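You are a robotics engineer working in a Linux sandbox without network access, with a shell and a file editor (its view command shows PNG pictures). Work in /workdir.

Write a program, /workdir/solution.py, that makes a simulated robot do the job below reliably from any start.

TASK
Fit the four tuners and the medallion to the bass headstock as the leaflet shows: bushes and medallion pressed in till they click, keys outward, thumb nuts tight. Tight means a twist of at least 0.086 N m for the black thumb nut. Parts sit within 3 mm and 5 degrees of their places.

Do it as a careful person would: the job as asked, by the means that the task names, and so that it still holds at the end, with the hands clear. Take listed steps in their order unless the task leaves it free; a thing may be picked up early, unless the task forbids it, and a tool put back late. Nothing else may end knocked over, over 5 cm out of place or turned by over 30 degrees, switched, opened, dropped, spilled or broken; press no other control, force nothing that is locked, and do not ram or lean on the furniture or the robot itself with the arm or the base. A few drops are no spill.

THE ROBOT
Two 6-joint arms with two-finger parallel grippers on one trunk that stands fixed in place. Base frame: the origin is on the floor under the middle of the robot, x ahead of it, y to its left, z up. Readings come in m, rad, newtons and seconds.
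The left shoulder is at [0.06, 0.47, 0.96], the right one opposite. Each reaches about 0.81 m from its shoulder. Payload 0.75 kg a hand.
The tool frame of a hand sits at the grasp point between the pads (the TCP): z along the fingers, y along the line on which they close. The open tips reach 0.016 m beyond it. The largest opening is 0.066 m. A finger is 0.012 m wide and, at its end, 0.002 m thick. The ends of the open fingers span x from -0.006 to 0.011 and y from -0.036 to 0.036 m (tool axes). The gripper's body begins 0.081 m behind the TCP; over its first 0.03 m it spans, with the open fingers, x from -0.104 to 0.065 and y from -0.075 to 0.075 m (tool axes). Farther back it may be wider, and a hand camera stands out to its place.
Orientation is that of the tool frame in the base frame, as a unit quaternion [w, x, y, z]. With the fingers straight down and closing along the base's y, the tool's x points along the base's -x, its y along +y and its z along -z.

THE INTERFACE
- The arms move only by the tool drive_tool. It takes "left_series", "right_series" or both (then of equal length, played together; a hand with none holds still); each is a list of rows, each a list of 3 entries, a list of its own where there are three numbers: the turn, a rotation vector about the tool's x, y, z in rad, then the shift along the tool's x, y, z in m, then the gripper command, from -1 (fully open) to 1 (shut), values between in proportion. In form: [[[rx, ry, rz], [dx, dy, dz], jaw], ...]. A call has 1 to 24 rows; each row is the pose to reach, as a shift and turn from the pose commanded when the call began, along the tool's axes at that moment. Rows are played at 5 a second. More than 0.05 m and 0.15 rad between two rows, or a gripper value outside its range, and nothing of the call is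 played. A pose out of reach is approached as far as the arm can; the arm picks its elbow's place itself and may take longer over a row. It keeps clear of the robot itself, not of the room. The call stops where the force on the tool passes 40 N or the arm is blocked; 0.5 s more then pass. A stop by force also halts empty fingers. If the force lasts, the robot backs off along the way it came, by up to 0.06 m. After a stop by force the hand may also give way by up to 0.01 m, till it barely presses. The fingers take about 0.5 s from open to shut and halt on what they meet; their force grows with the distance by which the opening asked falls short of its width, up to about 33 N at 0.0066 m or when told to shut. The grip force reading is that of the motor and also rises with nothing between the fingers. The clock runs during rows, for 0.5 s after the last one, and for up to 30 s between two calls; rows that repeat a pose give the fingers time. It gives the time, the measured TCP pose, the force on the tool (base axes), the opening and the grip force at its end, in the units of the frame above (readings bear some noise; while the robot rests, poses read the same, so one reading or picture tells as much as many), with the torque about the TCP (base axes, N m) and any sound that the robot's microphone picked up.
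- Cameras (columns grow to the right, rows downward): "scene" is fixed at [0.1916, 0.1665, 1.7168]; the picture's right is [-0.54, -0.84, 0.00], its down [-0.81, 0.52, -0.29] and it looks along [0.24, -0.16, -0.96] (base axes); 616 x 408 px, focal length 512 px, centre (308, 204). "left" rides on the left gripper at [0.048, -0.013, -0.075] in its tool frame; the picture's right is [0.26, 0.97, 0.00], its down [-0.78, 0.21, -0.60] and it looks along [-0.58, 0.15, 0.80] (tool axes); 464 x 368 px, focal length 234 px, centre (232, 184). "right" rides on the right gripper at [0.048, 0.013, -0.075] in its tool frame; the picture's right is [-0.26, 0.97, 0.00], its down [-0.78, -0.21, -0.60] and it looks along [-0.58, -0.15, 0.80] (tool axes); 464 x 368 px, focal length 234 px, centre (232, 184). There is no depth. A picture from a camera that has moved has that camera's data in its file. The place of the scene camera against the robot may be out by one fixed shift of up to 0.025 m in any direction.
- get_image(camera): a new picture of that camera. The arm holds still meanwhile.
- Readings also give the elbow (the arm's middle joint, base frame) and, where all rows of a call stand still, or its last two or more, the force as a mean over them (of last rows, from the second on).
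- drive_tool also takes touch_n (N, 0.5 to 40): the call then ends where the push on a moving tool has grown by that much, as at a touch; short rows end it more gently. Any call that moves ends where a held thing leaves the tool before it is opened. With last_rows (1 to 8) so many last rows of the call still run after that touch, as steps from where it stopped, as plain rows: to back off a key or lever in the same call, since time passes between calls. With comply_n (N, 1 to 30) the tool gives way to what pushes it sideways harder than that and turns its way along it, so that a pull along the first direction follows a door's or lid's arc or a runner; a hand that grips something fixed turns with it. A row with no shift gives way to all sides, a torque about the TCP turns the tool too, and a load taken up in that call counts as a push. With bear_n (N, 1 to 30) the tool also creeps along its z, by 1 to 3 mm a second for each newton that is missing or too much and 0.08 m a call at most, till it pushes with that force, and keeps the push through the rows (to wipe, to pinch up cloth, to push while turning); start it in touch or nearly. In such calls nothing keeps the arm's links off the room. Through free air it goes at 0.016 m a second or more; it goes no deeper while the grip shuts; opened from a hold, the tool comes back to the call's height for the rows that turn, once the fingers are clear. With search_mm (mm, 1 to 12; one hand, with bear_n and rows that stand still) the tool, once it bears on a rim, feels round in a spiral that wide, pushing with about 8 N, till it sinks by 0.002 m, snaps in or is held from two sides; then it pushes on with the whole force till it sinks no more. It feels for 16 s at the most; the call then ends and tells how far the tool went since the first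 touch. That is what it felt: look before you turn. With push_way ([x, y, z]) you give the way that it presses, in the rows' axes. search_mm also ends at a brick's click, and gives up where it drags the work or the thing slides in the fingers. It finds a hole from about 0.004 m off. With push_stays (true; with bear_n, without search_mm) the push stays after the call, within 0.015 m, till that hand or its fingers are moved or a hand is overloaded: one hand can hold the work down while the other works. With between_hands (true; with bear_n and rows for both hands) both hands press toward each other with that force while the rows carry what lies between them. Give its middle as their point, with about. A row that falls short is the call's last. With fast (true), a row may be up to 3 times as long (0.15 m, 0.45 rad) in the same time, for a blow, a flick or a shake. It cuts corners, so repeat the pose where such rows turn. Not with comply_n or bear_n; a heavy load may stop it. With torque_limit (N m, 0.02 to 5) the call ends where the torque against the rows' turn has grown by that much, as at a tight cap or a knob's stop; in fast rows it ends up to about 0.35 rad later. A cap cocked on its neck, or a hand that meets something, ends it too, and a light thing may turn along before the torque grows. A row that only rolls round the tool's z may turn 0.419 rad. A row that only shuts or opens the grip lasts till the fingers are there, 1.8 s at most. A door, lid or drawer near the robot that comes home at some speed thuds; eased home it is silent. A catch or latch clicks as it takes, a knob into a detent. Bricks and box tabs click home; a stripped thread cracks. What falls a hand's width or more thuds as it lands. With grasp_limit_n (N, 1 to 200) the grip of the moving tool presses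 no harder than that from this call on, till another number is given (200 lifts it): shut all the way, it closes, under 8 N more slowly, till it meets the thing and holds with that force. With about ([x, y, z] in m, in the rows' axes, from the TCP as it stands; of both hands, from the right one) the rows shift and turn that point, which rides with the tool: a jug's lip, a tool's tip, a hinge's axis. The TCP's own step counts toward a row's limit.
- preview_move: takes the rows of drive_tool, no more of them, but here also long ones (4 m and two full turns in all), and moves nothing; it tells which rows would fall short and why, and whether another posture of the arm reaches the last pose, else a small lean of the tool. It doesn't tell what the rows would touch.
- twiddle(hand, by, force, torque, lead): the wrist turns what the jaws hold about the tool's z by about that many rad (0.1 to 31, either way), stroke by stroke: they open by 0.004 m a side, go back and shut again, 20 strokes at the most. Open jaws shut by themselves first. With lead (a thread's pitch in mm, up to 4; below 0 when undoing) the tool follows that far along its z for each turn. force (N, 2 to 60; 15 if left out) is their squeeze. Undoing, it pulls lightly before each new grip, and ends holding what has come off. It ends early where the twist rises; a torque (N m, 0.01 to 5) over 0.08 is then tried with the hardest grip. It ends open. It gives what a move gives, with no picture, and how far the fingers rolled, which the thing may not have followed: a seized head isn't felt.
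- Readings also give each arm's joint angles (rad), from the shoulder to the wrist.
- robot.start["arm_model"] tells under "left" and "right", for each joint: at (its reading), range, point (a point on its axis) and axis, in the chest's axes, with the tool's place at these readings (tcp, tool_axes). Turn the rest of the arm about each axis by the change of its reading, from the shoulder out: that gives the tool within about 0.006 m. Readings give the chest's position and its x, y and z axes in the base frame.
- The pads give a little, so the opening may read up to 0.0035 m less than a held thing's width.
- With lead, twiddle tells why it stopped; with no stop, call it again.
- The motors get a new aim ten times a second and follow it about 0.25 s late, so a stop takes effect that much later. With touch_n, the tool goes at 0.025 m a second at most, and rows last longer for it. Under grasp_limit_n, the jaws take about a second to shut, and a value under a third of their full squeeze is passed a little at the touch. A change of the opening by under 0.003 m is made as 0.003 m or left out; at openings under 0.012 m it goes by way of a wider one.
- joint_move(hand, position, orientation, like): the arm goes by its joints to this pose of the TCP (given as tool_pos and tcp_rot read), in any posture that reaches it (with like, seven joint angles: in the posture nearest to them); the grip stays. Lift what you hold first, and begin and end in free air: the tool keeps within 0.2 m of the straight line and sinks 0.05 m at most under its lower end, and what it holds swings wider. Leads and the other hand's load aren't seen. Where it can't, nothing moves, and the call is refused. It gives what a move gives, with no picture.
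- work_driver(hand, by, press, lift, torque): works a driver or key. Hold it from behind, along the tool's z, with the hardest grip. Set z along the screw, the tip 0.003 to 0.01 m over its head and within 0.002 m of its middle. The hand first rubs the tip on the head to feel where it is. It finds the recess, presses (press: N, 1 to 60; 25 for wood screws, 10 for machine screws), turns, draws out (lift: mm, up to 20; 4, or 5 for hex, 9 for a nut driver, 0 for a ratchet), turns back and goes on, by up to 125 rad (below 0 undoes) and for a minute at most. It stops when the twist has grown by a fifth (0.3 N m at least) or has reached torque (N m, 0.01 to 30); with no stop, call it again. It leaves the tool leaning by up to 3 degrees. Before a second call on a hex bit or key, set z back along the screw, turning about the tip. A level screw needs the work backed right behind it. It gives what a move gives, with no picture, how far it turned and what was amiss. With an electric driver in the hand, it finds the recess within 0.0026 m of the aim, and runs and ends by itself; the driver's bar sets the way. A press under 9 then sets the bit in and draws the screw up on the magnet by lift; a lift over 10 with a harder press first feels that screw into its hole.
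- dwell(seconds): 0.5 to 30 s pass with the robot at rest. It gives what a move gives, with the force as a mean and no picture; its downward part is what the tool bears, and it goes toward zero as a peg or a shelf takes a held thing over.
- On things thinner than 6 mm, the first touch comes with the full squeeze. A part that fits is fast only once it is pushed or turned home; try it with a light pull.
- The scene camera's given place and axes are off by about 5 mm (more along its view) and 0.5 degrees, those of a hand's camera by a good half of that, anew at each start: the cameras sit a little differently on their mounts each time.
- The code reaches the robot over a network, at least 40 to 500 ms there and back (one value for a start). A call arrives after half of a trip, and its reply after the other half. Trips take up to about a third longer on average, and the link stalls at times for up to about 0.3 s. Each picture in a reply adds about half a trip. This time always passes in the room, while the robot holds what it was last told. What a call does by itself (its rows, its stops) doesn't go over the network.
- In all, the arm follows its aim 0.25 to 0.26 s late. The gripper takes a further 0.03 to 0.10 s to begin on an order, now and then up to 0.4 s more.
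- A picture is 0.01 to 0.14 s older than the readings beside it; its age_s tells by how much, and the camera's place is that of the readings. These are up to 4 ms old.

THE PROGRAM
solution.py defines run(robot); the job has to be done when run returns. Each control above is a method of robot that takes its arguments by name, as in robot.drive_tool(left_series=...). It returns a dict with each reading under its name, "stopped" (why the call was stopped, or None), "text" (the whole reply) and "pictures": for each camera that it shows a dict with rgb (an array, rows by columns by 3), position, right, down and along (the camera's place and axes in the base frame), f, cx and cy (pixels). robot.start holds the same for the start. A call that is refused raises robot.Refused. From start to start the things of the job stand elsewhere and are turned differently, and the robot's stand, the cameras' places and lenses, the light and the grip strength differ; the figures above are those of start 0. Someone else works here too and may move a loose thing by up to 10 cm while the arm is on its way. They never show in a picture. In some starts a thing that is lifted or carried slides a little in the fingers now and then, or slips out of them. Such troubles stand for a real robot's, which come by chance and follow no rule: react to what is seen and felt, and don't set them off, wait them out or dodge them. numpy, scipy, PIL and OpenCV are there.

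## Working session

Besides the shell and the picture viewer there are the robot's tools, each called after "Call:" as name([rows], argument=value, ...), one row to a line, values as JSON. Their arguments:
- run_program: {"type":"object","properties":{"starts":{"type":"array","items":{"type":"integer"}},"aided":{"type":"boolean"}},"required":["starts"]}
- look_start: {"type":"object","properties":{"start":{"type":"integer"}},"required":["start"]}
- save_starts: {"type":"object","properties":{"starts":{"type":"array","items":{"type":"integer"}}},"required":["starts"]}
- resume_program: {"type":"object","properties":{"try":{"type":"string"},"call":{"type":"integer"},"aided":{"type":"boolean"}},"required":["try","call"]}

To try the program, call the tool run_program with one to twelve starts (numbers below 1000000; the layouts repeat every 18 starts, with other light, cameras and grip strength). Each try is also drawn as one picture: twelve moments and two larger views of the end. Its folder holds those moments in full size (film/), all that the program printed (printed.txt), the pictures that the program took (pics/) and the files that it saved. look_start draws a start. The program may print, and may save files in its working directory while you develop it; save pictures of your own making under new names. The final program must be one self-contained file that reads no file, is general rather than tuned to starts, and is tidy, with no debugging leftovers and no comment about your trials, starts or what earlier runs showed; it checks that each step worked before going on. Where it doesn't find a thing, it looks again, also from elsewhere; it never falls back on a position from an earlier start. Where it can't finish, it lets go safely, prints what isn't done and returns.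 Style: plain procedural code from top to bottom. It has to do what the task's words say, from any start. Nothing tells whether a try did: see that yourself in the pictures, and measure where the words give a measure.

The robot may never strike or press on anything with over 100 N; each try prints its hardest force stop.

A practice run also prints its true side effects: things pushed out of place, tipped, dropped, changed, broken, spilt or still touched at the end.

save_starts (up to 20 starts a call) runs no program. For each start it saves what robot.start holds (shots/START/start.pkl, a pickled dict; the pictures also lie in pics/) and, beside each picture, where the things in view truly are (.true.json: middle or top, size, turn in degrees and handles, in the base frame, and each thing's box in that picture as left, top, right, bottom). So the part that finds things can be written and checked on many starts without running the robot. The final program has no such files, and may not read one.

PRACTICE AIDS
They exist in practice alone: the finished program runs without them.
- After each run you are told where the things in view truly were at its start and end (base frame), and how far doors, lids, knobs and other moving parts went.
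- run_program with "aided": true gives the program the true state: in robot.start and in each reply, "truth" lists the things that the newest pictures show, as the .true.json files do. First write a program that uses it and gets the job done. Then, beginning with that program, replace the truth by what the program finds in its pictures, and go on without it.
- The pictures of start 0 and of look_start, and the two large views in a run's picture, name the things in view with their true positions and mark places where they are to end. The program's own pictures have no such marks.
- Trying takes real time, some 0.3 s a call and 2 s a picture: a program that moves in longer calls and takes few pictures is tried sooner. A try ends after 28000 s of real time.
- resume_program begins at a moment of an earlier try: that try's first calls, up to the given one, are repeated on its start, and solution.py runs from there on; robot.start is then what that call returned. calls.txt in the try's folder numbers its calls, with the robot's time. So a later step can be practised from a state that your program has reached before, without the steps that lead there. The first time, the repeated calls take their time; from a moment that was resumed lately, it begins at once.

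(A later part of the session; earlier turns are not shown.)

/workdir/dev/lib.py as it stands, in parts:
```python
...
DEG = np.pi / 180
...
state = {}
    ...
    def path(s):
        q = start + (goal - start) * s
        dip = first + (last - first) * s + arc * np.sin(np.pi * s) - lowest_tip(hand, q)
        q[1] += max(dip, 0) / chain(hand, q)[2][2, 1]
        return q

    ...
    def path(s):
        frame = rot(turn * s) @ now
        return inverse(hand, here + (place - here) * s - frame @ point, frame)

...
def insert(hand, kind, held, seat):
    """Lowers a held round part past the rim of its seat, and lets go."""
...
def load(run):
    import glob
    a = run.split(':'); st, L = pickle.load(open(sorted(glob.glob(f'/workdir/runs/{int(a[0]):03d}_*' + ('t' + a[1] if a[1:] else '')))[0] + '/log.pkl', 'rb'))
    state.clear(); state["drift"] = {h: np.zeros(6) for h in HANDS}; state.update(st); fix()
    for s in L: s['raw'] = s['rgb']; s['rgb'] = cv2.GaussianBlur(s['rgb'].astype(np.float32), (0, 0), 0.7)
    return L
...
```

```bash
cd /workdir; cat src/m_job.py src/z_dev.py; cat build.sh; cat dev/final.py; cat dev/d.py; cat dev/ev.sh; cat dev/lib.py; ls dev
```

```text
# ---------------------------------------------------------------- the job

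LEAST_SCORES = {"bush": 0.72, "plate": 0.58, "nut": 0.48, "post": 0.4, "medallion": 0.5}
MOST_PROUD = {"bush": 3, "plate": 1.8, "nut": 8.5, "post": 4.5, "medallion": 3}


def find_placed(kind, seat):
    """Looks at a seat; gives the pose of the part there against the pose that it should have, or None."""
    target = spot_on(seat_pose(seat, state["head"]), 15 * (kind == "plate"))
    shots = look_across(state["at work"], target + UP * max(level(8) - target[2], 0), 0.135)
    goal = seat_pose(seat, head_in(shots[1], seat))
    pose, score = sight(shots, kind, goal, (15 if kind == "plate" else 3) * MM, range(0, 25 if kind == "post" else 10, 3))
    if kind == "post":
        score = 1 - sight(shots, "bush", pose_at(spot_on(goal, z=RIMS[kind] - seat[2])), 1.5 * MM)[1]
    dbg('placed', round(score, 2), truth(kind, spot_on(goal, 23 * (kind == 'plate'))))
    return np.linalg.inv(goal) @ pose if score > LEAST_SCORES[kind] else None


def square_up(hand, seat):
    """Shuts the fingers gently on what stands askew at a seat; tells whether anything is there."""
    place, point = spot_on(state["head"], *seat[:2], max(seat[2] - 3, 3.3)), (TIP + HEEL) / 2
    look_at(hand, place, 0.15)
    travel(hand, point, place + UP * 2 * MM, flipped(hand, place, lean_for(hand, place)), gap=0.028)
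    settle(hand, point, place, 0.6 * MM, 0.6 * MM)
    is_there = set_gap(hand, 0, grasp_limit_n=8) > 10 * MM
    dbg('NOTE square', is_there)
    set_gap(hand, 0.028, grasp_limit_n=200)
    rise(hand)
    return is_there


def is_seated(kind, seat):
    """Whether a part is at a seat; one that lies askew or has stuck there is set right first."""
    for _ in range(3):
        offset = find_placed(kind, seat)
        if offset is None and kind in ("plate", "post"):
            return False
        if offset is not None and (norm(offset[:2, 3]) < 1.7 * MM and offset[2, 3] < MOST_PROUD[kind] * MM
                                   and (kind != "plate" or abs(turn_of(offset)) < 4 * DEG)):
            break
        dbg('NOTE askew')
        hand = state["at work"]
        if kind == "plate":
            call_in(PLATE_HAND)
            pose = seat_pose(seat, state["head"]) @ offset
            lay_plate(PLATE_HAND, seat, grasp_plate(PLATE_HAND, pose, final_plate_grip(PLATE_HAND, seat)))
        elif kind == "post":
            press_top(hand, spot_on(seat_pose(seat, state["head"]) @ offset), (5, 9))
        elif not square_up(other_than(hand), seat):
            return False
    return True


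def let_go():
    """Frees the working hand; what it still carries goes back to where it was taken."""
    hand, taken = state["at work"], state.pop("taken at", None)
    if taken and is_holding(hand):
        place, axes = taken
        slide(hand, TIP, np.r_[where(hand, TIP)[:2], level(CRUISE + 50)])
        travel(hand, TIP, np.r_[place[:2], level(CRUISE + 50)], axes)
        slide(hand, TIP, place, axes)
    if state["gap"][hand] == 0:
        set_gap(hand, reading(hand, "finger_gap") + 10 * MM)
    rise(hand)


def fit(kind, seat):
    """Brings a part to a seat and makes it fast; after a mishap it looks how things stand and goes on from there.

    Tells whether the part is known to be fast, as one that stands at its seat but never clicks is not.
    """
    clicks, presses = state["clicks"] + (kind in ("bush", "medallion")), 0
    for attempt in range(14):
        try:
            let_go()
            if not attempt or not is_seated(kind, seat):
                (put_plate if kind == "plate" else put_round)(kind, seat)
                continue
            if kind in ("bush", "post", "medallion") and state["clicks"] < clicks:
                presses += 1
                press_home(kind, seat, presses)
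            if screw_down(seat) if kind == "nut" else kind == "plate" or state["clicks"] >= clicks:
                return True
            if presses >= 6:
                return False
        except RuntimeError as mishap:
            print(f"Trouble with a {kind}: {mishap}")
            dbg('MISHAP', mishap)
    raise RuntimeError(f"a {kind} could not be fitted")


def persist(step, *arguments):
    """Does a step, and does it again after a mishap."""
    for tries_left in (2, 1, 0):
        try:
            return step(*arguments)
        except RuntimeError:
            dbg('MISHAP in persist')
            if not tries_left:
                raise


def withdraw():
    """Lets go and takes the working hand clear of the bench."""
    if "head" in state:
        let_go()
    call_in(other_than(state["at work"]))


def begin(robot):
    state.clear()
    state.update({"robot": robot, "reading": robot.start, "clicks": 0, "at work": HANDS[0], "told": {}, "side slack": {},
                  "gap": dict.fromkeys(HANDS, FULL_GAP),
                  "errors": {hand: np.zeros(12) for hand in HANDS}, "drift": {hand: np.zeros(6) for hand in HANDS},
                  "loose": {kind: [] for kind in SEATS}, "marks": dict(HOLE_RINGS), "free spots": []})


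def run(robot):
    begin(robot)
    to_do = [(kind, seat) for kind in SEATS for seat in SEATS[kind]]
    try:
        for hand in HANDS:
            reset_aim(hand)
        for hand in HANDS:
            persist(park, hand)
        persist(find_headstock)
        checkpoint('survey')
        persist(survey, {kind: len(SEATS[kind]) for kind in LENGTHS}, SHOULDER["right"])
        while to_do:
            kind, seat = to_do[0]
            checkpoint(kind)
            if not fit(kind, seat):
                print(f"A {kind} stands at its seat, but was not heard to click.")
            if kind != "plate":
                state["marks"][seat[:2]] = posed(SHAPES[kind], seat_pose(seat, np.eye(4)))
            to_do.pop(0)
        print("All parts are at their seats.")
        dbg('DONE')
    except (RuntimeError, robot.Refused) as mishap:
        print(f"Stopped: {mishap}. Not fitted: {', '.join(kind for kind, _ in to_do)}.")
        dbg('GAVE UP', mishap)
    try:
        persist(withdraw)
    except (RuntimeError, robot.Refused) as mishap:
        print(f"A hand could not be taken clear: {mishap}.")


import pickle, sys
np.set_printoptions(precision=2, suppress=True, linewidth=200)
LOG = []
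class Counted:
    def __init__(s, robot): s.robot = robot; s.n = 0; s.truth = None; s.Refused = robot.Refused
    def __getattr__(s, name):
        def call(**k):
            r = getattr(s.robot, name)(**k); s.n += 1
            if name == 'get_image' and r.get('heard'): dbg('HEARD in picture', r['heard'])
            if name == 'get_image': s.truth = r.get('truth'); s.raw = r['pictures'][k['camera']]['rgb']
            return r
        return call
_begin = begin
def begin(robot): _begin(robot); state["robot"] = Counted(robot)
_run = run
def run(robot):
    try: _run(robot)
    finally: save()
_take = take
TAG = ['']
def take(hand):
    s = _take(hand); r = state['robot']
    LOG.append({**s, 'rgb': np.array(r.raw, np.uint8), 'n': r.n, 'truth': r.truth, 'tag': TAG[0]})
    return s
MOVES = []
_play = play
def play(hand, aims, gap=None, **o):
    q0 = true_joints(hand); a0 = aim(hand); r = _play(hand, aims, gap, **o)
    MOVES.append(dict(hand=hand, n=state['robot'].n, q0=q0, a0=a0, a=aim(hand), q=true_joints(hand), rows=len(aims), F=reading(hand, 'wrist_force'), T=reading(hand, 'ft_torque'), t=state['reading']['time'], tag=TAG[0]))
    if r: dbg('STOP', r)
    if state['reading'].get('heard'): dbg('HEARD', state['reading']['heard'])
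    return r
def keep(): return {k: v for k, v in state.items() if k not in ('robot', 'reading', 'shots')}
def save(): pickle.dump((keep(), LOG), open('log.pkl', 'wb')); pickle.dump(MOVES, open('moves.pkl', 'wb'))
def checkpoint(name):
    TAG[0] = name
    pickle.dump({**keep(), 'reading': {k: v for k, v in state['reading'].items() if k != 'pictures'}}, open(f'ck_{state["robot"].n}.pkl', 'wb')); dbg('CHECKPOINT', name)
def restore(robot, run, n):
    begin(robot); state.update(pickle.load(open(f'/workdir/runs/{run}/ck_{n}.pkl', 'rb'))); state['robot'].n = n; fix()
def fix():
    H = state.get('head')
    if H is not None and H.ndim == 1: state['head'] = pose_at(H[:3], rot_z(H[3]))
def P6(p, ref=np.eye(4)):
    p = np.linalg.inv(ref) @ p; return np.r_[spot_on(p) / MM, rotvec(p[:3, :3]) / DEG].round(1)
def load(run):
    import glob
    a = run.split(':'); st, L = pickle.load(open(sorted(glob.glob(f'/workdir/runs/{int(a[0]):03d}_*' + ('t' + a[1] if a[1:] else '')))[0] + '/log.pkl', 'rb'))
    state.clear(); state["drift"] = {h: np.zeros(6) for h in HANDS}; state.update(st); fix()
    for s in L: s['raw'] = s['rgb']; s['rgb'] = cv2.GaussianBlur(s['rgb'].astype(np.float32), (0, 0), 0.7)
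    return L
def show(t, h, point=None, ref=None):
    p = where(h, TIP if point is None else point); A = rot_z(bearing(h, p)); r = state['reading']
    dbg(t, ((p - ref) @ A * 1e3).round(1), 'F', (reading(h, 'wrist_force') @ A).round().astype(int), 'gap', reading(h, 'finger_gap'))
def extra():
    return ' | '.join(l for l in state['reading']['text'].split('\n') if not l.startswith(('time', 'left_', 'right_', 'chest', 'left joints', 'right joints', 'stops so far')))
def truth(name, near):
    T = [t for t in state['robot'].truth or [] if name in t['name']]
    if not T: return ''
    t = min(T, key=lambda t: norm(t['centre'] - near[:3])); return f"truth {t['centre']} tilt {t['tilt']} yaw {t['yaw']}"
def peek(h, name, near):
    if state['robot'].truth is not None: take(h); dbg('peek', truth(name, near))
def dbg(*a):
    if 'robot' not in state: return print(*a)
    with open('dbg.txt', 'a') as f: print(state['robot'].n, '%.0fs' % state['reading']['time'], *a, file=f)
def observer(h='right'):
    p = np.array([0.47, -0.06, 0.87]) if h == 'right' else np.array([0.44, 0.17, 0.86])
    R = attitude(bearing(h, p) + SIDE[h] * -0.6, 22 * DEG, 0); swing(h, p + [-0.05, 0.08 * SIDE[h], 0.1], R); swing(h, p, R)
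def tilt_of(pose): return np.arccos(np.clip(pose[2, 2], -1, 1))
#!/bin/bash
cd /workdir; cat src/[a-y]_*.py src/z_dev.py > dev/lib.py; cp dev/lib.py solution.py; cat >> solution.py
import glob,re
s=''.join(open(f).read().strip('\n')+'\n\n\n' for f in sorted(glob.glob('/workdir/src/[a-y]_*.py')))
s=re.sub(r'^ *(dbg|show|peek|checkpoint)\(.*\n|^ *if .*: dbg\(.*\n|^ *(LOG|TAG)\[.*\n','',s,flags=re.M)
s=re.sub(r'\n{4,}','\n\n\n',s).rstrip('\n')+'\n'
open('/workdir/solution.py','w').write(s)
compile(s,'solution.py','exec')
import ast,builtins
t=ast.parse(s); defined=set(dir(builtins))
used={n.id for n in ast.walk(t) if isinstance(n,ast.Name) and isinstance(n.ctx,ast.Load)}
top=set()
for n in t.body:
    if isinstance(n,ast.FunctionDef): top.add(n.name)
    elif isinstance(n,(ast.Import,ast.ImportFrom)): top|={a.asname or a.name for a in n.names}
    else: top|={m.id for m in ast.walk(n) if isinstance(m,ast.Name) and isinstance(m.ctx,ast.Store)}
for f in t.body:
    if isinstance(f,ast.FunctionDef):
        loc={m.id for m in ast.walk(f) if isinstance(m,ast.Name) and isinstance(m.ctx,ast.Store)}|{m.arg for m in ast.walk(f) if isinstance(m,ast.arg)}|{m.name for m in ast.walk(f) if isinstance(m,(ast.FunctionDef,ast.ExceptHandler))}
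        u={m.id for m in ast.walk(f) if isinstance(m,ast.Name) and isinstance(m.ctx,ast.Load)}
        if u-loc-top-defined: print('undefined',f.name,u-loc-top-defined)
        if loc-u-{f.name,'_',None}: print('unused local',f.name,loc-u-{f.name,'_',None})
print('unused',top-used,'lines',s.count('\n'),'long',[i+1 for i,l in enumerate(s.split('\n')) if len(l)>125])
import sys,re,glob
a=sys.argv[1].split(':');lo=int(sys.argv[2]) if sys.argv[2:] else 0;hi=int(sys.argv[3]) if sys.argv[3:] else 1e9
last=None;out=[]
for l in open(f'/workdir/runs/{int(a[0]):03d}_start{a[1]}/dbg.txt'):
    l=re.sub(r'\s+',' ',l).replace('[ ','[').replace(' ]',']').replace('; the commanded pose is now the measured one','').replace('-0. ','0 ').replace('-0.]','0]').replace('. ',' ').replace('.]',']').replace(' 0 0 0 0]',']').replace('truth ','').strip()
    w=l.split()
    if not lo<=int(w[0])<=hi or w[2]=='regrip': continue
    k=w[2]
    if k=='peck': t=re.search(r'\[.*?\]',l).group(0).strip('[]').split()[2]
    elif k=='twist': t=w[3][1:]+'/'+w[4][1:]
    elif k=='turned': t=w[3]
    elif k=='press': t=w[3]+re.search(r'\[.*?\]',l).group(0)
    elif k=='peek' and last=='turned': k='turned';t='(z%s t%s y%s)'%(w[5][3:-1],w[7],w[9]) if w[3:] else ''
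    elif k=='STOP' and 'torque grew' in l: k='turned';t='STOP'
    else: out.append(l);last=None;continue
    if k==last: out[-1]+=' '+t
    else: out.append(f'{w[0]} {w[1]} {k} {t}')
    last=k
print('\n'.join(out))
#!/bin/bash
for d in /workdir/runs/$(printf %03d $1)_start*; do echo "== ${d##*start}: $(grep -E "MISHAP|STOP|GONE|GAVE|HEARD|WRONG|NOTE" $d/dbg.txt | grep -v "torque grew" | grep -v "HEARD snap$" | sed -E 's/; the commanded.*//; s/\(the readings.*//; s/stopped in //; s/ hand\)/)/; s/ [0-9]+s / /; s/the force on the tool passed its limit at //; s/the held thing //' | grep -v "MISHAP row" | tr -s ' ' | head -${2:-8} | tr '\n' '|')"; done
"""Fits the bushes, tuner plates, thumb nuts, string posts and the medallion to the bass headstock."""
import cv2
import numpy as np
from scipy.interpolate import CubicSpline
from scipy.spatial.transform import Rotation

MM = 0.001
DEG = np.pi / 180
UP = np.array([0.0, 0.0, 1.0])
HANDS = ("left", "right")

# ---------------------------------------------------------------- the arms

SHOULDER = {"left": np.array([0.06, 0.47, 0.96]), "right": np.array([0.06, -0.47, 0.96])}
SIDE = {"left": 1, "right": -1}
JOINT_SIGNS = {"left": np.array([-1, 1, 1, -1, 1, -1]), "right": np.ones(6)}
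UPPER_ARM = np.array([0.0595, 0.0, 0.3])
FOREARM = 0.3
HAND_LENGTH = 0.1997
REACH = 0.592
EASY_REACH = 0.57
STIFFNESS = np.array([300, 230, 200, 60, 70, 20])
FULL_GAP = 0.066

# Points of the tool frame: between the fingertips' middles, their rear corners, the spots
# with which they press when they lean, and the pads' ends.
TIP = np.array([3.5, 0, 15.8]) * MM
HEEL = np.array([-0.5, 0, 15.8]) * MM
SOLE = np.array([-2.3, 0, 15.2]) * MM
PAD = np.array([3.3, 0, 13]) * MM

state = {}


def rot_y(angle):
    c, s = np.cos(angle), np.sin(angle)
    return np.array([[c, 0, s], [0, 1, 0], [-s, 0, c]])


def rot_z(angle):
    c, s = np.cos(angle), np.sin(angle)
    return np.array([[c, -s, 0], [s, c, 0], [0, 0, 1]])


def rot(vector):
    return cv2.Rodrigues(np.array(vector, float))[0]


def rotvec(matrix):
    return Rotation.from_matrix(matrix).as_rotvec()


def norm(vector):
    return np.linalg.norm(vector, axis=-1)


def wrap(angle):
    return (angle + np.pi) % (2 * np.pi) - np.pi


def other_than(hand):
    return HANDS[hand == "left"]


def chain(hand, q):
    """The TCP's place and axes at the joint angles q, and its Jacobian."""
    frames = [rot_z(q[0])]
    for turn, angle in zip((rot_y, rot_y, rot_z, rot_y, rot_z), q[1:]):
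        frames.append(frames[-1] @ turn(angle))
    elbow = SHOULDER[hand] + frames[1] @ UPPER_ARM
< truncated lines 332-1629 >
...ey=lambda hand: norm(top - SHOULDER[hand]))
    top = spot_on(head_in(look_at(hand, top, 0.135), seat), *seat)
    travel(hand, PAD, top + UP * 3 * MM, flipped(hand, top, lean_for(hand, top)), gap=0.034)
    turned = 0.0
    for count in range(22):
        half = np.clip((THREAD - turned) / 2, 0.6, ROLL_LIMIT)
        first, last = (-0.25, 0.3) if count < 2 else (-0.25, half) if count == 2 else (-half, half)
        place = top - UP * (0.7 + 4.8 * min(turned / THREAD, 1)) * MM
        regrip(hand, place, first, 14)
        stopped = stroke(hand, last - first)
        turned += true_joints(hand)[5] - first
        show('turned %.1f' % turned, hand, PAD, place)
        peek(hand, 'nut', place)
        if (turned > THREAD - 0.3 or stopped and turned > THREAD / 2) and is_tight(hand, place):
            set_gap(hand, 0.034)
            peek(hand, 'nut', place)
            rise(hand)
            return True
    return False




# ---------------------------------------------------------------- the string posts

DABS = [[(0, 0), (-1.5, 0)], [(-0.5, 0), (-2, 0), (1, 0)], [(-0.5, 0.8), (-0.5, -0.8)], [(-0.5, -0.8), (-1.5, 0.8)]]


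def post_profile(ray, outward):
    """The outline of an upright post, seen along a ray, as far as the fingers leave it free."""
    ahead = ray * [1, 1, 0] / norm(ray[:2])
    across = np.cross(ahead, UP) * np.sign(np.cross(ahead, UP) @ outward)
    edges = [(1, 10.8, z) for z in range(9)] + [(side, 6.6, z) for side in (1, -1) for z in np.r_[18:33, 43:49:0.5]]
    sides = [[(side * radius * across - z * UP) * MM, side * across, UP, ANY] for side, radius, z in edges]
    foot, gear = ring(6.3, ANY, z=-49), ring(10.8, ANY)
    return np.r_[sides, foot[foot[:, 1] @ ahead < 0], gear[(gear[:, 1] @ ahead > 0) & (gear[:, 1] @ across > 0)]]


def check_swing(hand, held, leeway):
    """Gives a post's pose in the tool frame, anew if the other hand's camera shows it swung by more than leeway."""
    other, top = other_than(hand), where(hand, spot_on(held))
    outward = rot_z(np.arctan2(*tool(hand)[1][1::-1, 2]))[:, 0]
    guesses = np.mgrid[-4:4.1:0.4, -3:3.1:1.5, -25:25:0.4].reshape(3, -1).T
    shifts = guesses[:, :2] @ [outward, UP] * MM
    turns = Rotation.from_rotvec(guesses[:, 2:] * np.cross(outward, UP) * DEG).as_matrix()
    scores = 0
    try:
        look_from_side(other, top - UP * 0.02)
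        for height in (26, 17, 8):
            slide(hand, spot_on(held), top + UP * height * MM)
            shot, here = {**take(other), "slack": state["side slack"][other]}, where(hand, spot_on(held))
            shape = post_profile(here - camera(shot)[0], outward)
            pixels, onward = (project(shot, camera(shot), here + shifts[:, None] + points @ turns.transpose(0, 2, 1))
                              for points in (shape[:, 0], shape[:, 0] + shape[:, 2] * 1e-4))
            scores -= np.mean(edges_at(shot, pixels) * np.exp(-2j * np.angle((onward - pixels) @ [1, 1j])), 1).real
            LOG[-1]['post'] = (here, outward)
    finally:
        park(other)
    dbg('swing', guesses[scores.argmax()], round(scores.max() / 3, 2), truth('post', here))
    seen = pose_at(spot_on(held), tool(hand)[1].T @ turns[scores.argmax()])
    return seen if norm(seen[:3, 2] - held[:3, 2]) > leeway else held


def lower_post(hand, held, place, attempt):
    """Dabs a post's foot on a few spots till it drops into its bush, and lowers it there; gives how far it sank."""
    foot, axes = spot_on(held, z=-LENGTHS["post"]), flipped(hand, place, np.arccos(-held[2, 2]))
    for x, y in DABS[attempt % len(DABS)]:
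        spot = place + flipped(hand, place, 0) @ [x, y, 0] * MM
        slide(hand, foot, spot + UP * 4 * MM, axes)
        settle(hand, foot, spot + UP * 2.5 * MM, 0.5 * MM, 1.2 * MM, 3)
        dbg('dab', x, y)
        if feel_down(hand, foot, spot, 5 * MM, 3) > 3.5 * MM:
            return feel_down(hand, foot, np.r_[where(hand, foot)[:2], place[2]], DEPTHS["post"] * MM, 8, PUSHES["post"])
        nudge(hand, foot, UP * 4 * MM)
        peek(hand, 'post', spot)
    return 0.0


# ---------------------------------------------------------------- the job

LEAST_SCORES = {"bush": 0.72, "plate": 0.58, "nut": 0.48, "post": 0.4, "medallion": 0.5}
MOST_PROUD = {"bush": 3, "plate": 1.8, "nut": 8.5, "post": 4.5, "medallion": 3}


def find_placed(kind, seat):
    """Looks at a seat; gives the pose of the part there against the pose that it should have, or None."""
    target = spot_on(seat_pose(seat, state["head"]), 15 * (kind == "plate"))
    shots = look_across(state["at work"], target + UP * max(level(8) - target[2], 0), 0.135)
    goal = seat_pose(seat, head_in(shots[1], seat))
    pose, score = sight(shots, kind, goal, (15 if kind == "plate" else 3) * MM, range(0, 25 if kind == "post" else 10, 3))
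    if kind == "post":
        score = 1 - sight(shots, "bush", pose_at(spot_on(goal, z=RIMS[kind] - seat[2])), 1.5 * MM)[1]
    dbg('placed', round(score, 2), truth(kind, spot_on(goal, 23 * (kind == 'plate'))))
    return np.linalg.inv(goal) @ pose if score > LEAST_SCORES[kind] else None


def square_up(hand, seat):
    """Shuts the fingers gently on what stands askew at a seat; tells whether anything is there."""
    place, point = spot_on(state["head"], *seat[:2], max(seat[2] - 3, 3.3)), (TIP + HEEL) / 2
    look_at(hand, place, 0.15)
    travel(hand, point, place + UP * 2 * MM, flipped(hand, place, lean_for(hand, place)), gap=0.028)
    settle(hand, point, place, 0.6 * MM, 0.6 * MM)
    is_there = set_gap(hand, 0, grasp_limit_n=8) > 10 * MM
    dbg('NOTE square', is_there)
    set_gap(hand, 0.028, grasp_limit_n=200)
    rise(hand)
    return is_there


def is_seated(kind, seat):
    """Whether a part is at a seat; one that lies askew or has stuck there is set right first."""
    for _ in range(3):
        offset = find_placed(kind, seat)
        if offset is None and kind in ("plate", "post"):
            return False
        if offset is not None and (norm(offset[:2, 3]) < 1.7 * MM and offset[2, 3] < MOST_PROUD[kind] * MM
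                                   and (kind != "plate" or abs(turn_of(offset)) < 4 * DEG)):
            break
        dbg('NOTE askew')
        hand = state["at work"]
        if kind == "plate":
            call_in(PLATE_HAND)
            pose = seat_pose(seat, state["head"]) @ offset
            lay_plate(PLATE_HAND, seat, grasp_plate(PLATE_HAND, pose, final_plate_grip(PLATE_HAND, seat)))
        elif kind == "post":
            press_top(hand, spot_on(seat_pose(seat, state["head"]) @ offset), (5, 9))
        elif not square_up(other_than(hand), seat):
            return False
    return True


def let_go():
    """Frees the working hand; what it still carries goes back to where it was taken."""
    hand, taken = state["at work"], state.pop("taken at", None)
    if taken and is_holding(hand):
        place, axes = taken
        slide(hand, TIP, np.r_[where(hand, TIP)[:2], level(CRUISE + 50)])
        travel(hand, TIP, np.r_[place[:2], level(CRUISE + 50)], axes)
        slide(hand, TIP, place, axes)
    if state["gap"][hand] == 0:
        set_gap(hand, reading(hand, "finger_gap") + 10 * MM)
    rise(hand)


def fit(kind, seat):
    """Brings a part to a seat and makes it fast; after a mishap it looks how things stand and goes on from there.

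    Tells whether the part is known to be fast, as one that stands at its seat but never clicks is not.
    """
    clicks, presses = state["clicks"] + (kind in ("bush", "medallion")), 0
    for attempt in range(14):
        try:
            let_go()
            if not attempt or not is_seated(kind, seat):
                (put_plate if kind == "plate" else put_round)(kind, seat)
                continue
            if kind in ("bush", "post", "medallion") and state["clicks"] < clicks:
                presses += 1
                press_home(kind, seat, presses)
            if screw_down(seat) if kind == "nut" else kind == "plate" or state["clicks"] >= clicks:
                return True
            if presses >= 6:
                return False
        except RuntimeError as mishap:
            print(f"Trouble with a {kind}: {mishap}")
            dbg('MISHAP', mishap)
    raise RuntimeError(f"a {kind} could not be fitted")


def persist(step, *arguments):
    """Does a step, and does it again after a mishap."""
    for tries_left in (2, 1, 0):
        try:
            return step(*arguments)
        except RuntimeError:
            dbg('MISHAP in persist')
            if not tries_left:
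                raise


def withdraw():
    """Lets go and takes the working hand clear of the bench."""
    if "head" in state:
        let_go()
    call_in(other_than(state["at work"]))


def begin(robot):
    state.clear()
    state.update({"robot": robot, "reading": robot.start, "clicks": 0, "at work": HANDS[0], "told": {}, "side slack": {},
                  "gap": dict.fromkeys(HANDS, FULL_GAP),
                  "errors": {hand: np.zeros(12) for hand in HANDS}, "drift": {hand: np.zeros(6) for hand in HANDS},
                  "loose": {kind: [] for kind in SEATS}, "marks": dict(HOLE_RINGS), "free spots": []})


def run(robot):
    begin(robot)
    to_do = [(kind, seat) for kind in SEATS for seat in SEATS[kind]]
    try:
        for hand in HANDS:
            reset_aim(hand)
        for hand in HANDS:
            persist(park, hand)
        persist(find_headstock)
        checkpoint('survey')
        persist(survey, {kind: len(SEATS[kind]) for kind in LENGTHS}, SHOULDER["right"])
        while to_do:
            kind, seat = to_do[0]
            checkpoint(kind)
            if not fit(kind, seat):
                print(f"A {kind} stands at its seat, but was not heard to click.")
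            if kind != "plate":
                state["marks"][seat[:2]] = posed(SHAPES[kind], seat_pose(seat, np.eye(4)))
            to_do.pop(0)
        print("All parts are at their seats.")
        dbg('DONE')
    except (RuntimeError, robot.Refused) as mishap:
        print(f"Stopped: {mishap}. Not fitted: {', '.join(kind for kind, _ in to_do)}.")
        dbg('GAVE UP', mishap)
    try:
        persist(withdraw)
    except (RuntimeError, robot.Refused) as mishap:
        print(f"A hand could not be taken clear: {mishap}.")


import pickle, sys
np.set_printoptions(precision=2, suppress=True, linewidth=200)
LOG = []
class Counted:
    def __init__(s, robot): s.robot = robot; s.n = 0; s.truth = None; s.Refused = robot.Refused
    def __getattr__(s, name):
        def call(**k):
            r = getattr(s.robot, name)(**k); s.n += 1
            if name == 'get_image' and r.get('heard'): dbg('HEARD in picture', r['heard'])
            if name == 'get_image': s.truth = r.get('truth'); s.raw = r['pictures'][k['camera']]['rgb']
            return r
        return call
_begin = begin
def begin(robot): _begin(robot); state["robot"] = Counted(robot)
_run = run
def run(robot):
    try: _run(robot)
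    finally: save()
_take = take
TAG = ['']
def take(hand):
    s = _take(hand); r = state['robot']
    LOG.append({**s, 'rgb': np.array(r.raw, np.uint8), 'n': r.n, 'truth': r.truth, 'tag': TAG[0]})
    return s
MOVES = []
_play = play
def play(hand, aims, gap=None, **o):
    q0 = true_joints(hand); a0 = aim(hand); r = _play(hand, aims, gap, **o)
    MOVES.append(dict(hand=hand, n=state['robot'].n, q0=q0, a0=a0, a=aim(hand), q=true_joints(hand), rows=len(aims), F=reading(hand, 'wrist_force'), T=reading(hand, 'ft_torque'), t=state['reading']['time'], tag=TAG[0]))
    if r: dbg('STOP', r)
    if state['reading'].get('heard'): dbg('HEARD', state['reading']['heard'])
    return r
def keep(): return {k: v for k, v in state.items() if k not in ('robot', 'reading', 'shots')}
def save(): pickle.dump((keep(), LOG), open('log.pkl', 'wb')); pickle.dump(MOVES, open('moves.pkl', 'wb'))
def checkpoint(name):
    TAG[0] = name
    pickle.dump({**keep(), 'reading': {k: v for k, v in state['reading'].items() if k != 'pictures'}}, open(f'ck_{state["robot"].n}.pkl', 'wb')); dbg('CHECKPOINT', name)
def restore(robot, run, n):
    begin(robot); state.update(pickle.load(open(f'/workdir/runs/{run}/ck_{n}.pkl', 'rb'))); state['robot'].n = n; fix()
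def fix():
    H = state.get('head')
    if H is not None and H.ndim == 1: state['head'] = pose_at(H[:3], rot_z(H[3]))
def P6(p, ref=np.eye(4)):
    p = np.linalg.inv(ref) @ p; return np.r_[spot_on(p) / MM, rotvec(p[:3, :3]) / DEG].round(1)
def load(run):
    import glob
    a = run.split(':'); st, L = pickle.load(open(sorted(glob.glob(f'/workdir/runs/{int(a[0]):03d}_*' + ('t' + a[1] if a[1:] else '')))[0] + '/log.pkl', 'rb'))
    state.clear(); state["drift"] = {h: np.zeros(6) for h in HANDS}; state.update(st); fix()
    for s in L: s['raw'] = s['rgb']; s['rgb'] = cv2.GaussianBlur(s['rgb'].astype(np.float32), (0, 0), 0.7)
    return L
def show(t, h, point=None, ref=None):
    p = where(h, TIP if point is None else point); A = rot_z(bearing(h, p)); r = state['reading']
    dbg(t, ((p - ref) @ A * 1e3).round(1), 'F', (reading(h, 'wrist_force') @ A).round().astype(int), 'gap', reading(h, 'finger_gap'))
def extra():
    return ' | '.join(l for l in state['reading']['text'].split('\n') if not l.startswith(('time', 'left_', 'right_', 'chest', 'left joints', 'right joints', 'stops so far')))
def truth(name, near):
    T = [t for t in state['robot'].truth or [] if name in t['name']]
    if not T: return ''
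    t = min(T, key=lambda t: norm(t['centre'] - near[:3])); return f"truth {t['centre']} tilt {t['tilt']} yaw {t['yaw']}"
def peek(h, name, near):
    if state['robot'].truth is not None: take(h); dbg('peek', truth(name, near))
def dbg(*a):
    if 'robot' not in state: return print(*a)
    with open('dbg.txt', 'a') as f: print(state['robot'].n, '%.0fs' % state['reading']['time'], *a, file=f)
def observer(h='right'):
    p = np.array([0.47, -0.06, 0.87]) if h == 'right' else np.array([0.44, 0.17, 0.86])
    R = attitude(bearing(h, p) + SIDE[h] * -0.6, 22 * DEG, 0); swing(h, p + [-0.05, 0.08 * SIDE[h], 0.1], R); swing(h, p, R)
def tilt_of(pose): return np.arccos(np.clip(pose[2, 2], -1, 1))
base.py
cal1.pkl
cal1.py
cal2.pkl
cal2.py
cal3.py
cal3_dir.pkl
cal3_gain.pkl
cal3_none.pkl
cal3_sg.pkl
cal4.py
cal4h.py
cal5.pkl
cal5.py
cal5h.py
cal6.py
cal7.py
d.py
d.sh
dir.txt
e1.py
e10.py
e11.py
e12.py
e13.py
e14.py
e2.py
e3.py
e4.py
e5.py
e6.py
e7.py
e8.py
e9.py
ed.py
ev.sh
fg1.py
fg2.py
final.py
fr1.py
fr2.py
fr3.py
fr4.py
fr5.py
full.py
g.sh
gain.txt
geo.py
gp.sh
kin0.py
lay.pkl
lib.py
mont.py
moved.py
mv.py
none.txt
nuts.py
o1.py
o2.py
outline.npy
p1.py
p2.py
p3.py
p4.py
pb.py
pd.py
pj.py
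pk.py
plot.py
pn.py
pr.py
q1.py
q2.pkl
q2.py
q3.py
q4.py
q5.py
q6.py
q7.py
s2.py
s3.py
seen.sh
sg.txt
sysid.py
t.py
t1.py
t10.py
t11.py
t2.py
t3.py
t4.py
t5.py
t6.py
t7.py
t8.py
t9.py
u1.py
u10.py
u11.py
u12.py
u13.py
u14.py
u15.py
u16.py
u17.py
u18.py
u2.py
u3.py
u4.py
u5.py
u6.py
u7.py
u8.py
u9.py
v.py
vis.py
x.py
x_b.py
x_bush.py
x_g2.py
x_g3.py
x_grip.py
x_nut1.py
x_stress.py
x_wedge.py
```

```bash
cd /workdir; grep CHECK runs/063_start39/dbg.txt | tr '\n' ' '; python dev/d.py 63:39 1130 1260 | cut -c1-260 | head -70
```

```text
53 106s CHECKPOINT survey 73 148s CHECKPOINT bush 259 417s CHECKPOINT bush 423 654s CHECKPOINT bush 479 732s CHECKPOINT bush 537 813s CHECKPOINT plate 628 996s CHECKPOINT plate 687 1103s CHECKPOINT plate 731 1183s CHECKPOINT plate 792 1294s CHECKPOINT nut 937 1582s CHECKPOINT nut 1112 1907s CHECKPOINT nut 1130 1936s peck 3.3 2.4 1.2 -1.7 -4.1 -4.3
1136 1944s hold [0.1 0.1 0 0 0 -0.1] 0.82 tilt 0.3 gap 0.0162 [0.554, 0.041, 0.801] tilt 0 yaw -60.0
1136 1944s askew 0.3
1145 1956s head [-0.1 0.5 -0.1 0 0 0] 0.71
1145 1956s sight3 [0 0.1 6.5 0 0 0] 0.74
1145 1956s placed 0.74 [0.554, 0.041, 0.801] tilt 0 yaw -60.0
1147 1958s head [0.1 0 0 0 0 -0.1] 0.66
1157 1977s turned 0.5 (z01 t0 y-92.0) 1.1 (z01 t0 y-128.0) 4.1 (z01 t0 y54.0) 9.6 (z t0 y88.0)
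1194 2054s STOP stopped in row 22 (left hand): the held thing left the tool
1194 2054s turned 12.3 (z t0 y-43.0)
1199 2062s MISHAP the left hand is not where it was sent
1207 2071s head [0.1 0.2 -0.2 0 0 0] 0.68
1207 2071s sight3 [-0.2 0.2 5.5 0 0 0] 0.7
1207 2071s placed 0.7 [0.554, 0.041, 0.8] tilt 0 yaw -93.0
1209 2073s head [0.3 -0.1] 0.69
1218 2090s turned 0.5 (z t0 y-128.0) 1.1 (z99 t0 y-163.0) 4.1 (z99 t0 y17.0) 9.6 (z98 t0 y54.0) 15.1 (z98 t0 y90.0) 20.6 (z97 t0 y124.0)
```

```bash
cd /workdir; python dev/d.py 63:39 1260 1500 | cut -c1-260 | head -50; awk '$1>=1183 && $1<=1200' runs/063_start39/dbg.txt | cut -c1-200; cat dev/mv.py; python dev/mv.py 63:39 1186 1200
```

```text
1269 2216s STOP stopped in row 18 (left hand): the held thing left the tool
1269 2216s turned 26.1 (z96 t0 y-56.0)
1280 2237s STOP stopped in row 18 (left hand): the held thing left the tool
1280 2237s turned 28.3 (z96 t0 y-57.0)
1289 2254s STOP stopped in row 18 (left hand): the held thing left the tool
1289 2254s turned 30.6 (z96 t0 y-58.0)
1294 2262s MISHAP the left hand is not where it was sent
1302 2271s head [0.2 0.1 -0.1 0 0 0] 0.68
1302 2271s sight3 [-0.6 0.3 1.4 0 0 0] 0.68
1302 2271s placed 0.68 [0.554, 0.041, 0.796] tilt 0 yaw -58.0
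1304 2273s head [0 0 0 0 0 -0.2] 0.69
1315 2292s turned 0.5 (z96 t0 y-58.0) 1.1 (z96 t0 y-58.0)
1336 2327s STOP stopped in row 23 (left hand): the held thing left the tool
1336 2327s turned 3.9 (z96 t0 y-58.0)
1351 2358s STOP stopped in row 24 (left hand): the held thing left the tool
1351 2358s turned 7.0 (z96 t0 y-70.0)
1361 2375s STOP stopped in row 14 (left hand): the held thing left the tool
1361 2375s turned 8.5 (z96 t0 y-70.0)
1371 2392s STOP stopped in row 15 (left hand): the held thing left the tool
1371 2392s turned 10.2 (z96 t0 y-69.0)
1380 2406s STOP stopped in row 7 (left hand): the held thing left the tool
1380 2406s turned 10.9 (z96 t0 y-69.0)
1389 2424s STOP stopped in row 19 (left hand): the held thing left the tool
1389 2424s turned 13.3 (z96 t0 y-69.0)
1394 2431s MISHAP the left hand is not where it was sent
1402 2441s head [0.2 0.3 -0.1 0 0 0] 0.7
1402 2441s sight3 [-0.2 0.2 1.6 0 0 0] 0.67
1402 2441s placed 0.67 [0.554, 0.041, 0.796] tilt 0 yaw -69.0
1404 2443s head [-0.7 -0.5 0 0 0 -0.1] 0.71
1412 2458s turned 0.6 (z96 t0 y-70.0) 1.1 (z96 t0 y-70.0)
1429 2489s STOP stopped in row 23 (left hand): the held thing left the tool
1429 2489s turned 3.9 (z96 t0 y-78.0)
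1438 2506s STOP stopped in row 17 (left hand): the held thing left the tool
1438 2506s turned 5.9 (z96 t0 y-78.0)
1443 2513s MISHAP the left hand is not where it was sent
1451 2523s head [0 0.1 -0.3 0 0 0] 0.71
1451 2523s sight3 [-0.1 0.3 2.3 0 0 0] 0.7
1451 2523s placed 0.7 [0.554, 0.041, 0.796] tilt 0 yaw -78.0
1453 2525s head [-0.3 -0.1 -0.1 0 0 0] 0.71
1463 2543s turned 0.5 (z96 t0 y-78.0) 1.1 (z96 t0 y-78.0)
1484 2582s STOP stopped in row 24 (left hand): the held thing left the tool
1484 2582s turned 4.1 (z96 t0 y-78.0) STOP 8.5 (z96 t0 y-78.0)
1183 2024s regrip lean 21 [ 0.3  0.  -0.1] F [-1  0  0] gap 0.0179
1185 2034s turned 9.6 [-0.4  0.1 -0.6] F [2 1 3] gap 0.0176
1186 2034s peek truth [0.554, 0.041, 0.8] tilt 0 yaw 88.0
1191 2045s regrip lean 21 [ 1.6 -0.8  4.6] F [ 4 -1  0] gap 0.0174
1194 2054s STOP stopped in row 22 (left hand): the held thing left the tool; the commanded pose is now the measured one
1194 2054s turned 12.3 [ 4.3  7.4 11.1] F [ 3  0 -1] gap 0.0
1195 2054s peek truth [0.554, 0.041, 0.8] tilt 0 yaw -43.0
1199 2062s MISHAP the left hand is not where it was sent
import sys; sys.path.insert(0,'dev')
from lib import *
r=sys.argv[1]; load(r); a=r.split(':'); M=pickle.load(open(f'/workdir/runs/{int(a[0]):03d}_start{a[1]}/moves.pkl','rb'))
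for m in M:
    if int(sys.argv[2])<=m['n']<=int(sys.argv[3]):
        p,A=forward(m['hand'],m['q']); print(m['n'],m['hand'][0],m['rows'],(m['q']/DEG).round(1),((p+A@TIP)*1e3).round(1),m['F'].round())
1187 l 1 [-40.9  57.4  46.2  -0.7  55.6 157.7] [555.6  40.3 800.7] [-8.  6.  1.]
1188 l 1 [ -40.8   57.4   46.2   -0.7   55.1 -157. ] [555.3  37.1 801.6] [ 4. -3.  1.]
1189 l 3 [ -40.9   57.7   45.3   -0.1   55.9 -157.6] [556.8  38.1 802.4] [ 4. -3. -1.]
1190 l 3 [ -40.9   57.9   45.1    0.2   56.3 -157.7] [556.9  39.4 801.6] [-5.  5. -2.]
1191 l 1 [ -40.9   57.9   44.3    0.2   56.8 -157.6] [557.7  37.6 805.7] [ 2. -3.  0.]
1194 l 42 [-40.2  57.5  43.9  -0.1  55.1   0.7] [564.9  42.4 812. ] [ 2. -2. -1.]
1196 l 1 [-40.2  57.5  43.9   0.2  55.    0.6] [565.7  42.9 812.2] [ 8. -7. -1.]
1197 l 1 [ -38.5   57.5   44.9    0.5   54.8 -157.2] [579.6  56.3 808.9] [ 2.  3. -2.]
1198 l 5 [ -38.5   57.3   45.3    0.5   55.1 -157.8] [578.2  57.7 808.9] [7. 0. 2.]
1200 l 3 [ -38.5   56.5   44.7    0.7   56.6 -158. ] [578.2  58.1 819.8] [-6.  4. -2.]
```

```bash
cd /workdir; sed -n 1192,1201p runs/063_start39/calls.txt | cut -c1-300; python dev/d.py 63:34 985 1100 | cut -c1-260 | head -40
```

```text
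1192 2052.0 s drive_tool
1193 2053.1 s joint_move
1194 2054.2 s joint_move
1195 2054.5 s get_image
1196 2056.0 s drive_tool
1197 2058.4 s drive_tool
1198 2060.5 s drive_tool
1199 2061.7 s joint_move
1200 2063.2 s drive_tool
1201 2064.9 s drive_tool
986 1447s turned 1.1 (z01 t0 y-157.0) 4.1 (z01 t0 y19.0)
1000 1472s MISHAP the left hand is not where it was sent
1008 1479s head [-0.1 0 -0.1 0 0 0] 0.75
1008 1479s sight3 [0.1 0 5.1 0 0 0] 0.73
1008 1479s placed 0.73 [0.554, 0.041, 0.801] tilt 0 yaw 41.0
1010 1481s head [-0.2 0 -0.2 0 0 0] 0.75
1021 1498s turned 0.5 (z01 t0 y15.0) 1.1 (z01 t0 y-19.0) 4.1 (z t0 y162.0) 9.6 (z99 t0 y-163.0) 15.1 (z99 t0 y-127.0)
1061 1593s STOP stopped in row 18 (left hand): the held thing left the tool
1061 1593s turned 20.6 (z98 t0 y-91.0) 26.1 (z97 t0 y-54.0)
1084 1644s STOP stopped in row 18 (left hand): the held thing left the tool
1084 1644s turned 31.5 (z97 t0 y-14.0) STOP 33.8 (z96 t0 y-80.0)
```

```bash
cd /workdir; cat > /tmp/a.py <<'E'
import sys; sys.path.insert(0,'dev')
from lib import *
for r,lo,hi in (('63:39',1176,1200),('63:34',992,1000)):
    load(r); a=r.split(':'); M=pickle.load(open(f'/workdir/runs/{int(a[0]):03d}_start{a[1]}/moves.pkl','rb'))
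    print(state['errors']['left'][:6]/DEG, state['drift']['left']/DEG)
    for m in M:
        if lo<=m['n']<=hi: print(m['n'],m['rows'],(m['a']/DEG).round(1),((m['q']-m['a'])/DEG).round(1),m['F'].round(),m['T'])
s=pickle.load(open('shots/0/start.pkl','rb'))
print([j['range'] for j in s['arm_model']['left']['joints']] if 'joints' in s['arm_model']['left'] else s['arm_model']['left'])
E
python /tmp/a.py; grep -h CAL runs/063*/dbg.txt | sed -E 's/.*\] \[(.*)\] \[(.*)\]$/\1 | \2/'
```

```text
[ 0.54 -0.01 -0.23 -1.8  -0.19 -1.64] [-0.16  0.08  0.03 -0.04 -0.01  0.04]
1176 1 [-40.9  58.2  40.6  -0.6  60.4 158. ] [ 0.1  1.5 -0.3 -0.2  0.4  0. ] [-0. -0.  0.] [ 0.12  0.08 -0.03]
1177 1 [ -40.9   58.2   40.6   -0.6   60.4 -157.6] [ 0.   1.5 -0.2 -0.1  0.2  0.7] [ 6. -5.  0.] [0.13 0.07 0.02]
1178 3 [ -40.8   56.    45.4   -0.1   55.5 -157.4] [-0.   1.7  0.1  0.   0.3 -0. ] [ 3. -4. -1.] [ 0.08  0.09 -0.02]
1179 3 [ -40.9   56.    45.4    0.2   55.5 -157.5] [ 0.1  1.7  0.6  0.1 -0.2 -0.1] [ 2. -1. -2.] [-0.09 -0.04 -0.01]
1180 3 [ -40.9   55.7   45.8    0.1   55.1 -157.5] [ 0.1  1.4  0.4  0.2  0.1 -0. ] [ 7. -6. -1.] [ 0.07  0.09 -0.03]
1181 3 [ -40.9   55.7   45.9    0.1   55.  -157.5] [ 0.   1.4  0.3  0.2  0.  -0. ] [ 5. -4. -2.] [-0.01 -0.03 -0.03]
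1182 3 [ -40.9   55.8   46.     0.2   55.  -157.5] [ 0.1  1.7  0.   0.   0.4 -0. ] [ 4. -3. -0.] [0.07 0.11 0.  ]
1183 1 [ -40.9   55.8   46.     0.2   55.  -157.5] [ 0.1  1.6  0.2  0.   0.1 -0.2] [-1.  0.  0.] [-0.16 -0.04  0.02]
1185 42 [-40.9  56.1  46.2  -0.7  55.  157.9] [ 0.1  1.3  0.1  0.1  0.2 -0.4] [ 2. -1.  3.] [0.13 0.17 0.02]
1187 1 [-40.9  56.1  46.2  -0.7  55.  157.9] [ 0.   1.3 -0.   0.   0.6 -0.2] [-8.  6.  1.] [-0.07 -0.15 -0.02]
1188 1 [ -40.9   56.1   46.2   -0.7   55.  -157.6] [ 0.1  1.3 -0.   0.   0.1  0.5] [ 4. -3.  1.] [0.13 0.02 0.  ]
1189 3 [ -40.8   56.1   45.4   -0.1   55.5 -157.4] [-0.   1.6 -0.1  0.1  0.4 -0.2] [ 4. -3. -1.] [ 0.04  0.01 -0.02]
1190 3 [ -40.9   56.2   45.1    0.2   55.8 -157.7] [ 0.1  1.6  0.   0.1  0.4 -0. ] [-5.  5. -2.] [-0.11 -0.12 -0.02]
1191 1 [ -40.9   56.2   45.1    0.2   55.8 -157.7] [ 0.   1.7 -0.8  0.   1.   0.1] [ 2. -3.  0.] [0.17 0.14 0.01]
1194 42 [-40.2  56.   43.8  -0.1  54.8   0.7] [-0.   1.6  0.2 -0.   0.3 -0.1] [ 2. -2. -1.] [-0.03 -0.13 -0.03]
1196 1 [-40.2  56.   43.8  -0.1  54.8   0.7] [-0.   1.6  0.2  0.3  0.2 -0.1] [ 8. -7. -1.] [0.04 0.16 0.04]
1197 1 [ -40.2   56.    43.8   -0.1   54.8 -157.6] [1.7 1.5 1.2 0.6 0.  0.4] [ 2.  3. -2.] [ 0.05  0.12 -0.03]
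1198 5 [ -40.8   56.1   45.4   -0.1   55.4 -157.4] [ 2.3  1.1 -0.2  0.6 -0.3 -0.4] [7. 0. 2.] [-0.15 -0.07  0.05]
1200 3 [ -38.6   54.9   44.6    0.4   56.3 -157.8] [ 0.   1.6  0.1  0.2  0.3 -0.1] [-6.  4. -2.] [-0.16 -0.08  0.03]
[-1.11  0.26 -0.37  1.44 -0.29  0.64] [ 0.03 -0.05  0.19  0.02  0.03  0.15]
992 3 [-41.2  59.2  38.   -0.7  61.  -14.1] [-0.1  1.1  1.5  0.2 -0.3 -0.1] [ 2. -1. -1.] [ 0.09  0.1  -0.03]
993 3 [-41.2  59.   38.3  -0.6  60.7 -14.1] [-0.1  0.8  1.9  0.2 -0.7 -0. ] [10. -8. -0.] [ 0.12  0.11 -0.02]
994 1 [-41.2  59.   38.3  -0.6  60.7 -14.1] [-0.1  0.8  1.8  0.2 -0.3 -0. ] [-6.  5. -1.] [ 0.02 -0.12  0.05]
995 24 [-41.3  59.2  39.2  -1.3  62.6 158.1] [ 0.1  0.7  0.5  0.  -0.6 -0.5] [-3.  2.  1.] [-0.18 -0.16  0.01]
997 1 [-41.3  59.2  39.2  -1.3  62.6 158.1] [ 0.   0.7  0.4  0.  -0.1 -0.2] [ 2. -3.  1.] [-0.05 -0.19 -0.05]
998 1 [ -41.3   59.2   39.2   -1.3   62.6 -157.6] [-2.   0.7  0.2 -0.3 -0.9  1.4] [  6. -10.   2.] [-0.03 -0.25 -0.18]
999 5 [ -41.3   57.1   42.7   -0.2   58.3 -157.4] [-2.1  1.4 -0.1 -0.4 -0.4  0.6] [ 1. -6.  0.] [-0.12 -0.05 -0.05]
{'at': [0.70476, 0.10873, 0.0, 1.46346, -0.00017, 1.58668, 0.70145], 'range': [[-3.05433, 3.05433], [-1.81514, 1.22173], [0.0, 0.0], [0.03491, 3.10669], [-3.05433, 3.05433], [-1.8326, 2.19911], [-3.05433, 3.05433]], 'point': [[0.06, 0.47, -0.048], [0.06, 0.47, 0.0], [0.06, 0.47, 0.0], [0.1299, 0.4105, 0.2918], [0.2823, 0.281, 0.2915], [0.3585, 0.2162, 0.2913], [0.3571, 0.2174, 0.1866]], 'axis': [[0.0, 0.0, -1.0], [0.6478, 0.7618, 0.0], [0.0, 0.0, 0.0], [0.6478, 0.7618, 0.0], [-0.7618, 0.6478, 0.0015], [0.6478, 0.7618, 0.0001], [0.0132, -0.0114, 0.9998]], 'slides': [False, False, False, False, False, False, False], 'tcp': [0.3559, 0.2185, 0.0916], 'tool_axes': [[-0.9999, 0.0024, 0.0125], [0.0026, 0.9999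, 0.0113], [-0.0124, 0.0114, -0.9999]]}
 0.29 -0.05 -0.27 -0.06  2.03  4.92 | -1.16 -0.21 -0.19  3.6   1.47 -2.71
-0.39 -0.17 -0.16 -0.68 -0.97  1.69 |  0.14 -0.17 -0.25 -2.33  2.04 -4.11
 0.98  0.39 -0.35 -0.08  3.28 -2.15 | -0.95 -0.36  0.41  4.05 -0.84  2.83
 0.78  0.04 -0.21 -0.99  0.35 -0.03 |  1.57  0.23 -0.04 -3.1  -2.79 -4.16
-1.11  0.26 -0.37  1.44 -0.29  0.64 |  0.71  0.14 -0.16 -3.67  1.81  3.43
-0.84  0.4  -0.56  3.34 -0.86  0.66 |  0.03  0.05 -0.25  0.66 -2.62  3.13
 2.11 -1.12  1.06 -2.54  0.99 -4.   |  0.04 -0.08 -1.14  2.64 -0.94 -1.39
-0.03  0.19 -0.61 -0.98 -1.82 -0.07 | -0.03 -0.11  0.05 -1.13 -0.88 -0.15
 0.54 -0.01 -0.23 -1.8  -0.19 -1.64 | -0.32  0.31 -0.18  0.32 -0.07  1.38
-2.37  0.1   0.2   5.55 -2.   -1.1  |  0.06  0.36 -0.64 -0.8   0.96 -1.36
 0.26  0.29 -0.74 -3.73 -2.36 -6.33 | -0.26  0.2  -0.01 -3.34  1.61  1.78
-1.65 -0.38 -0.04  2.63 -2.54 -1.01 | -2.17 -0.59 -0.2   4.3   2.03  1.22
```

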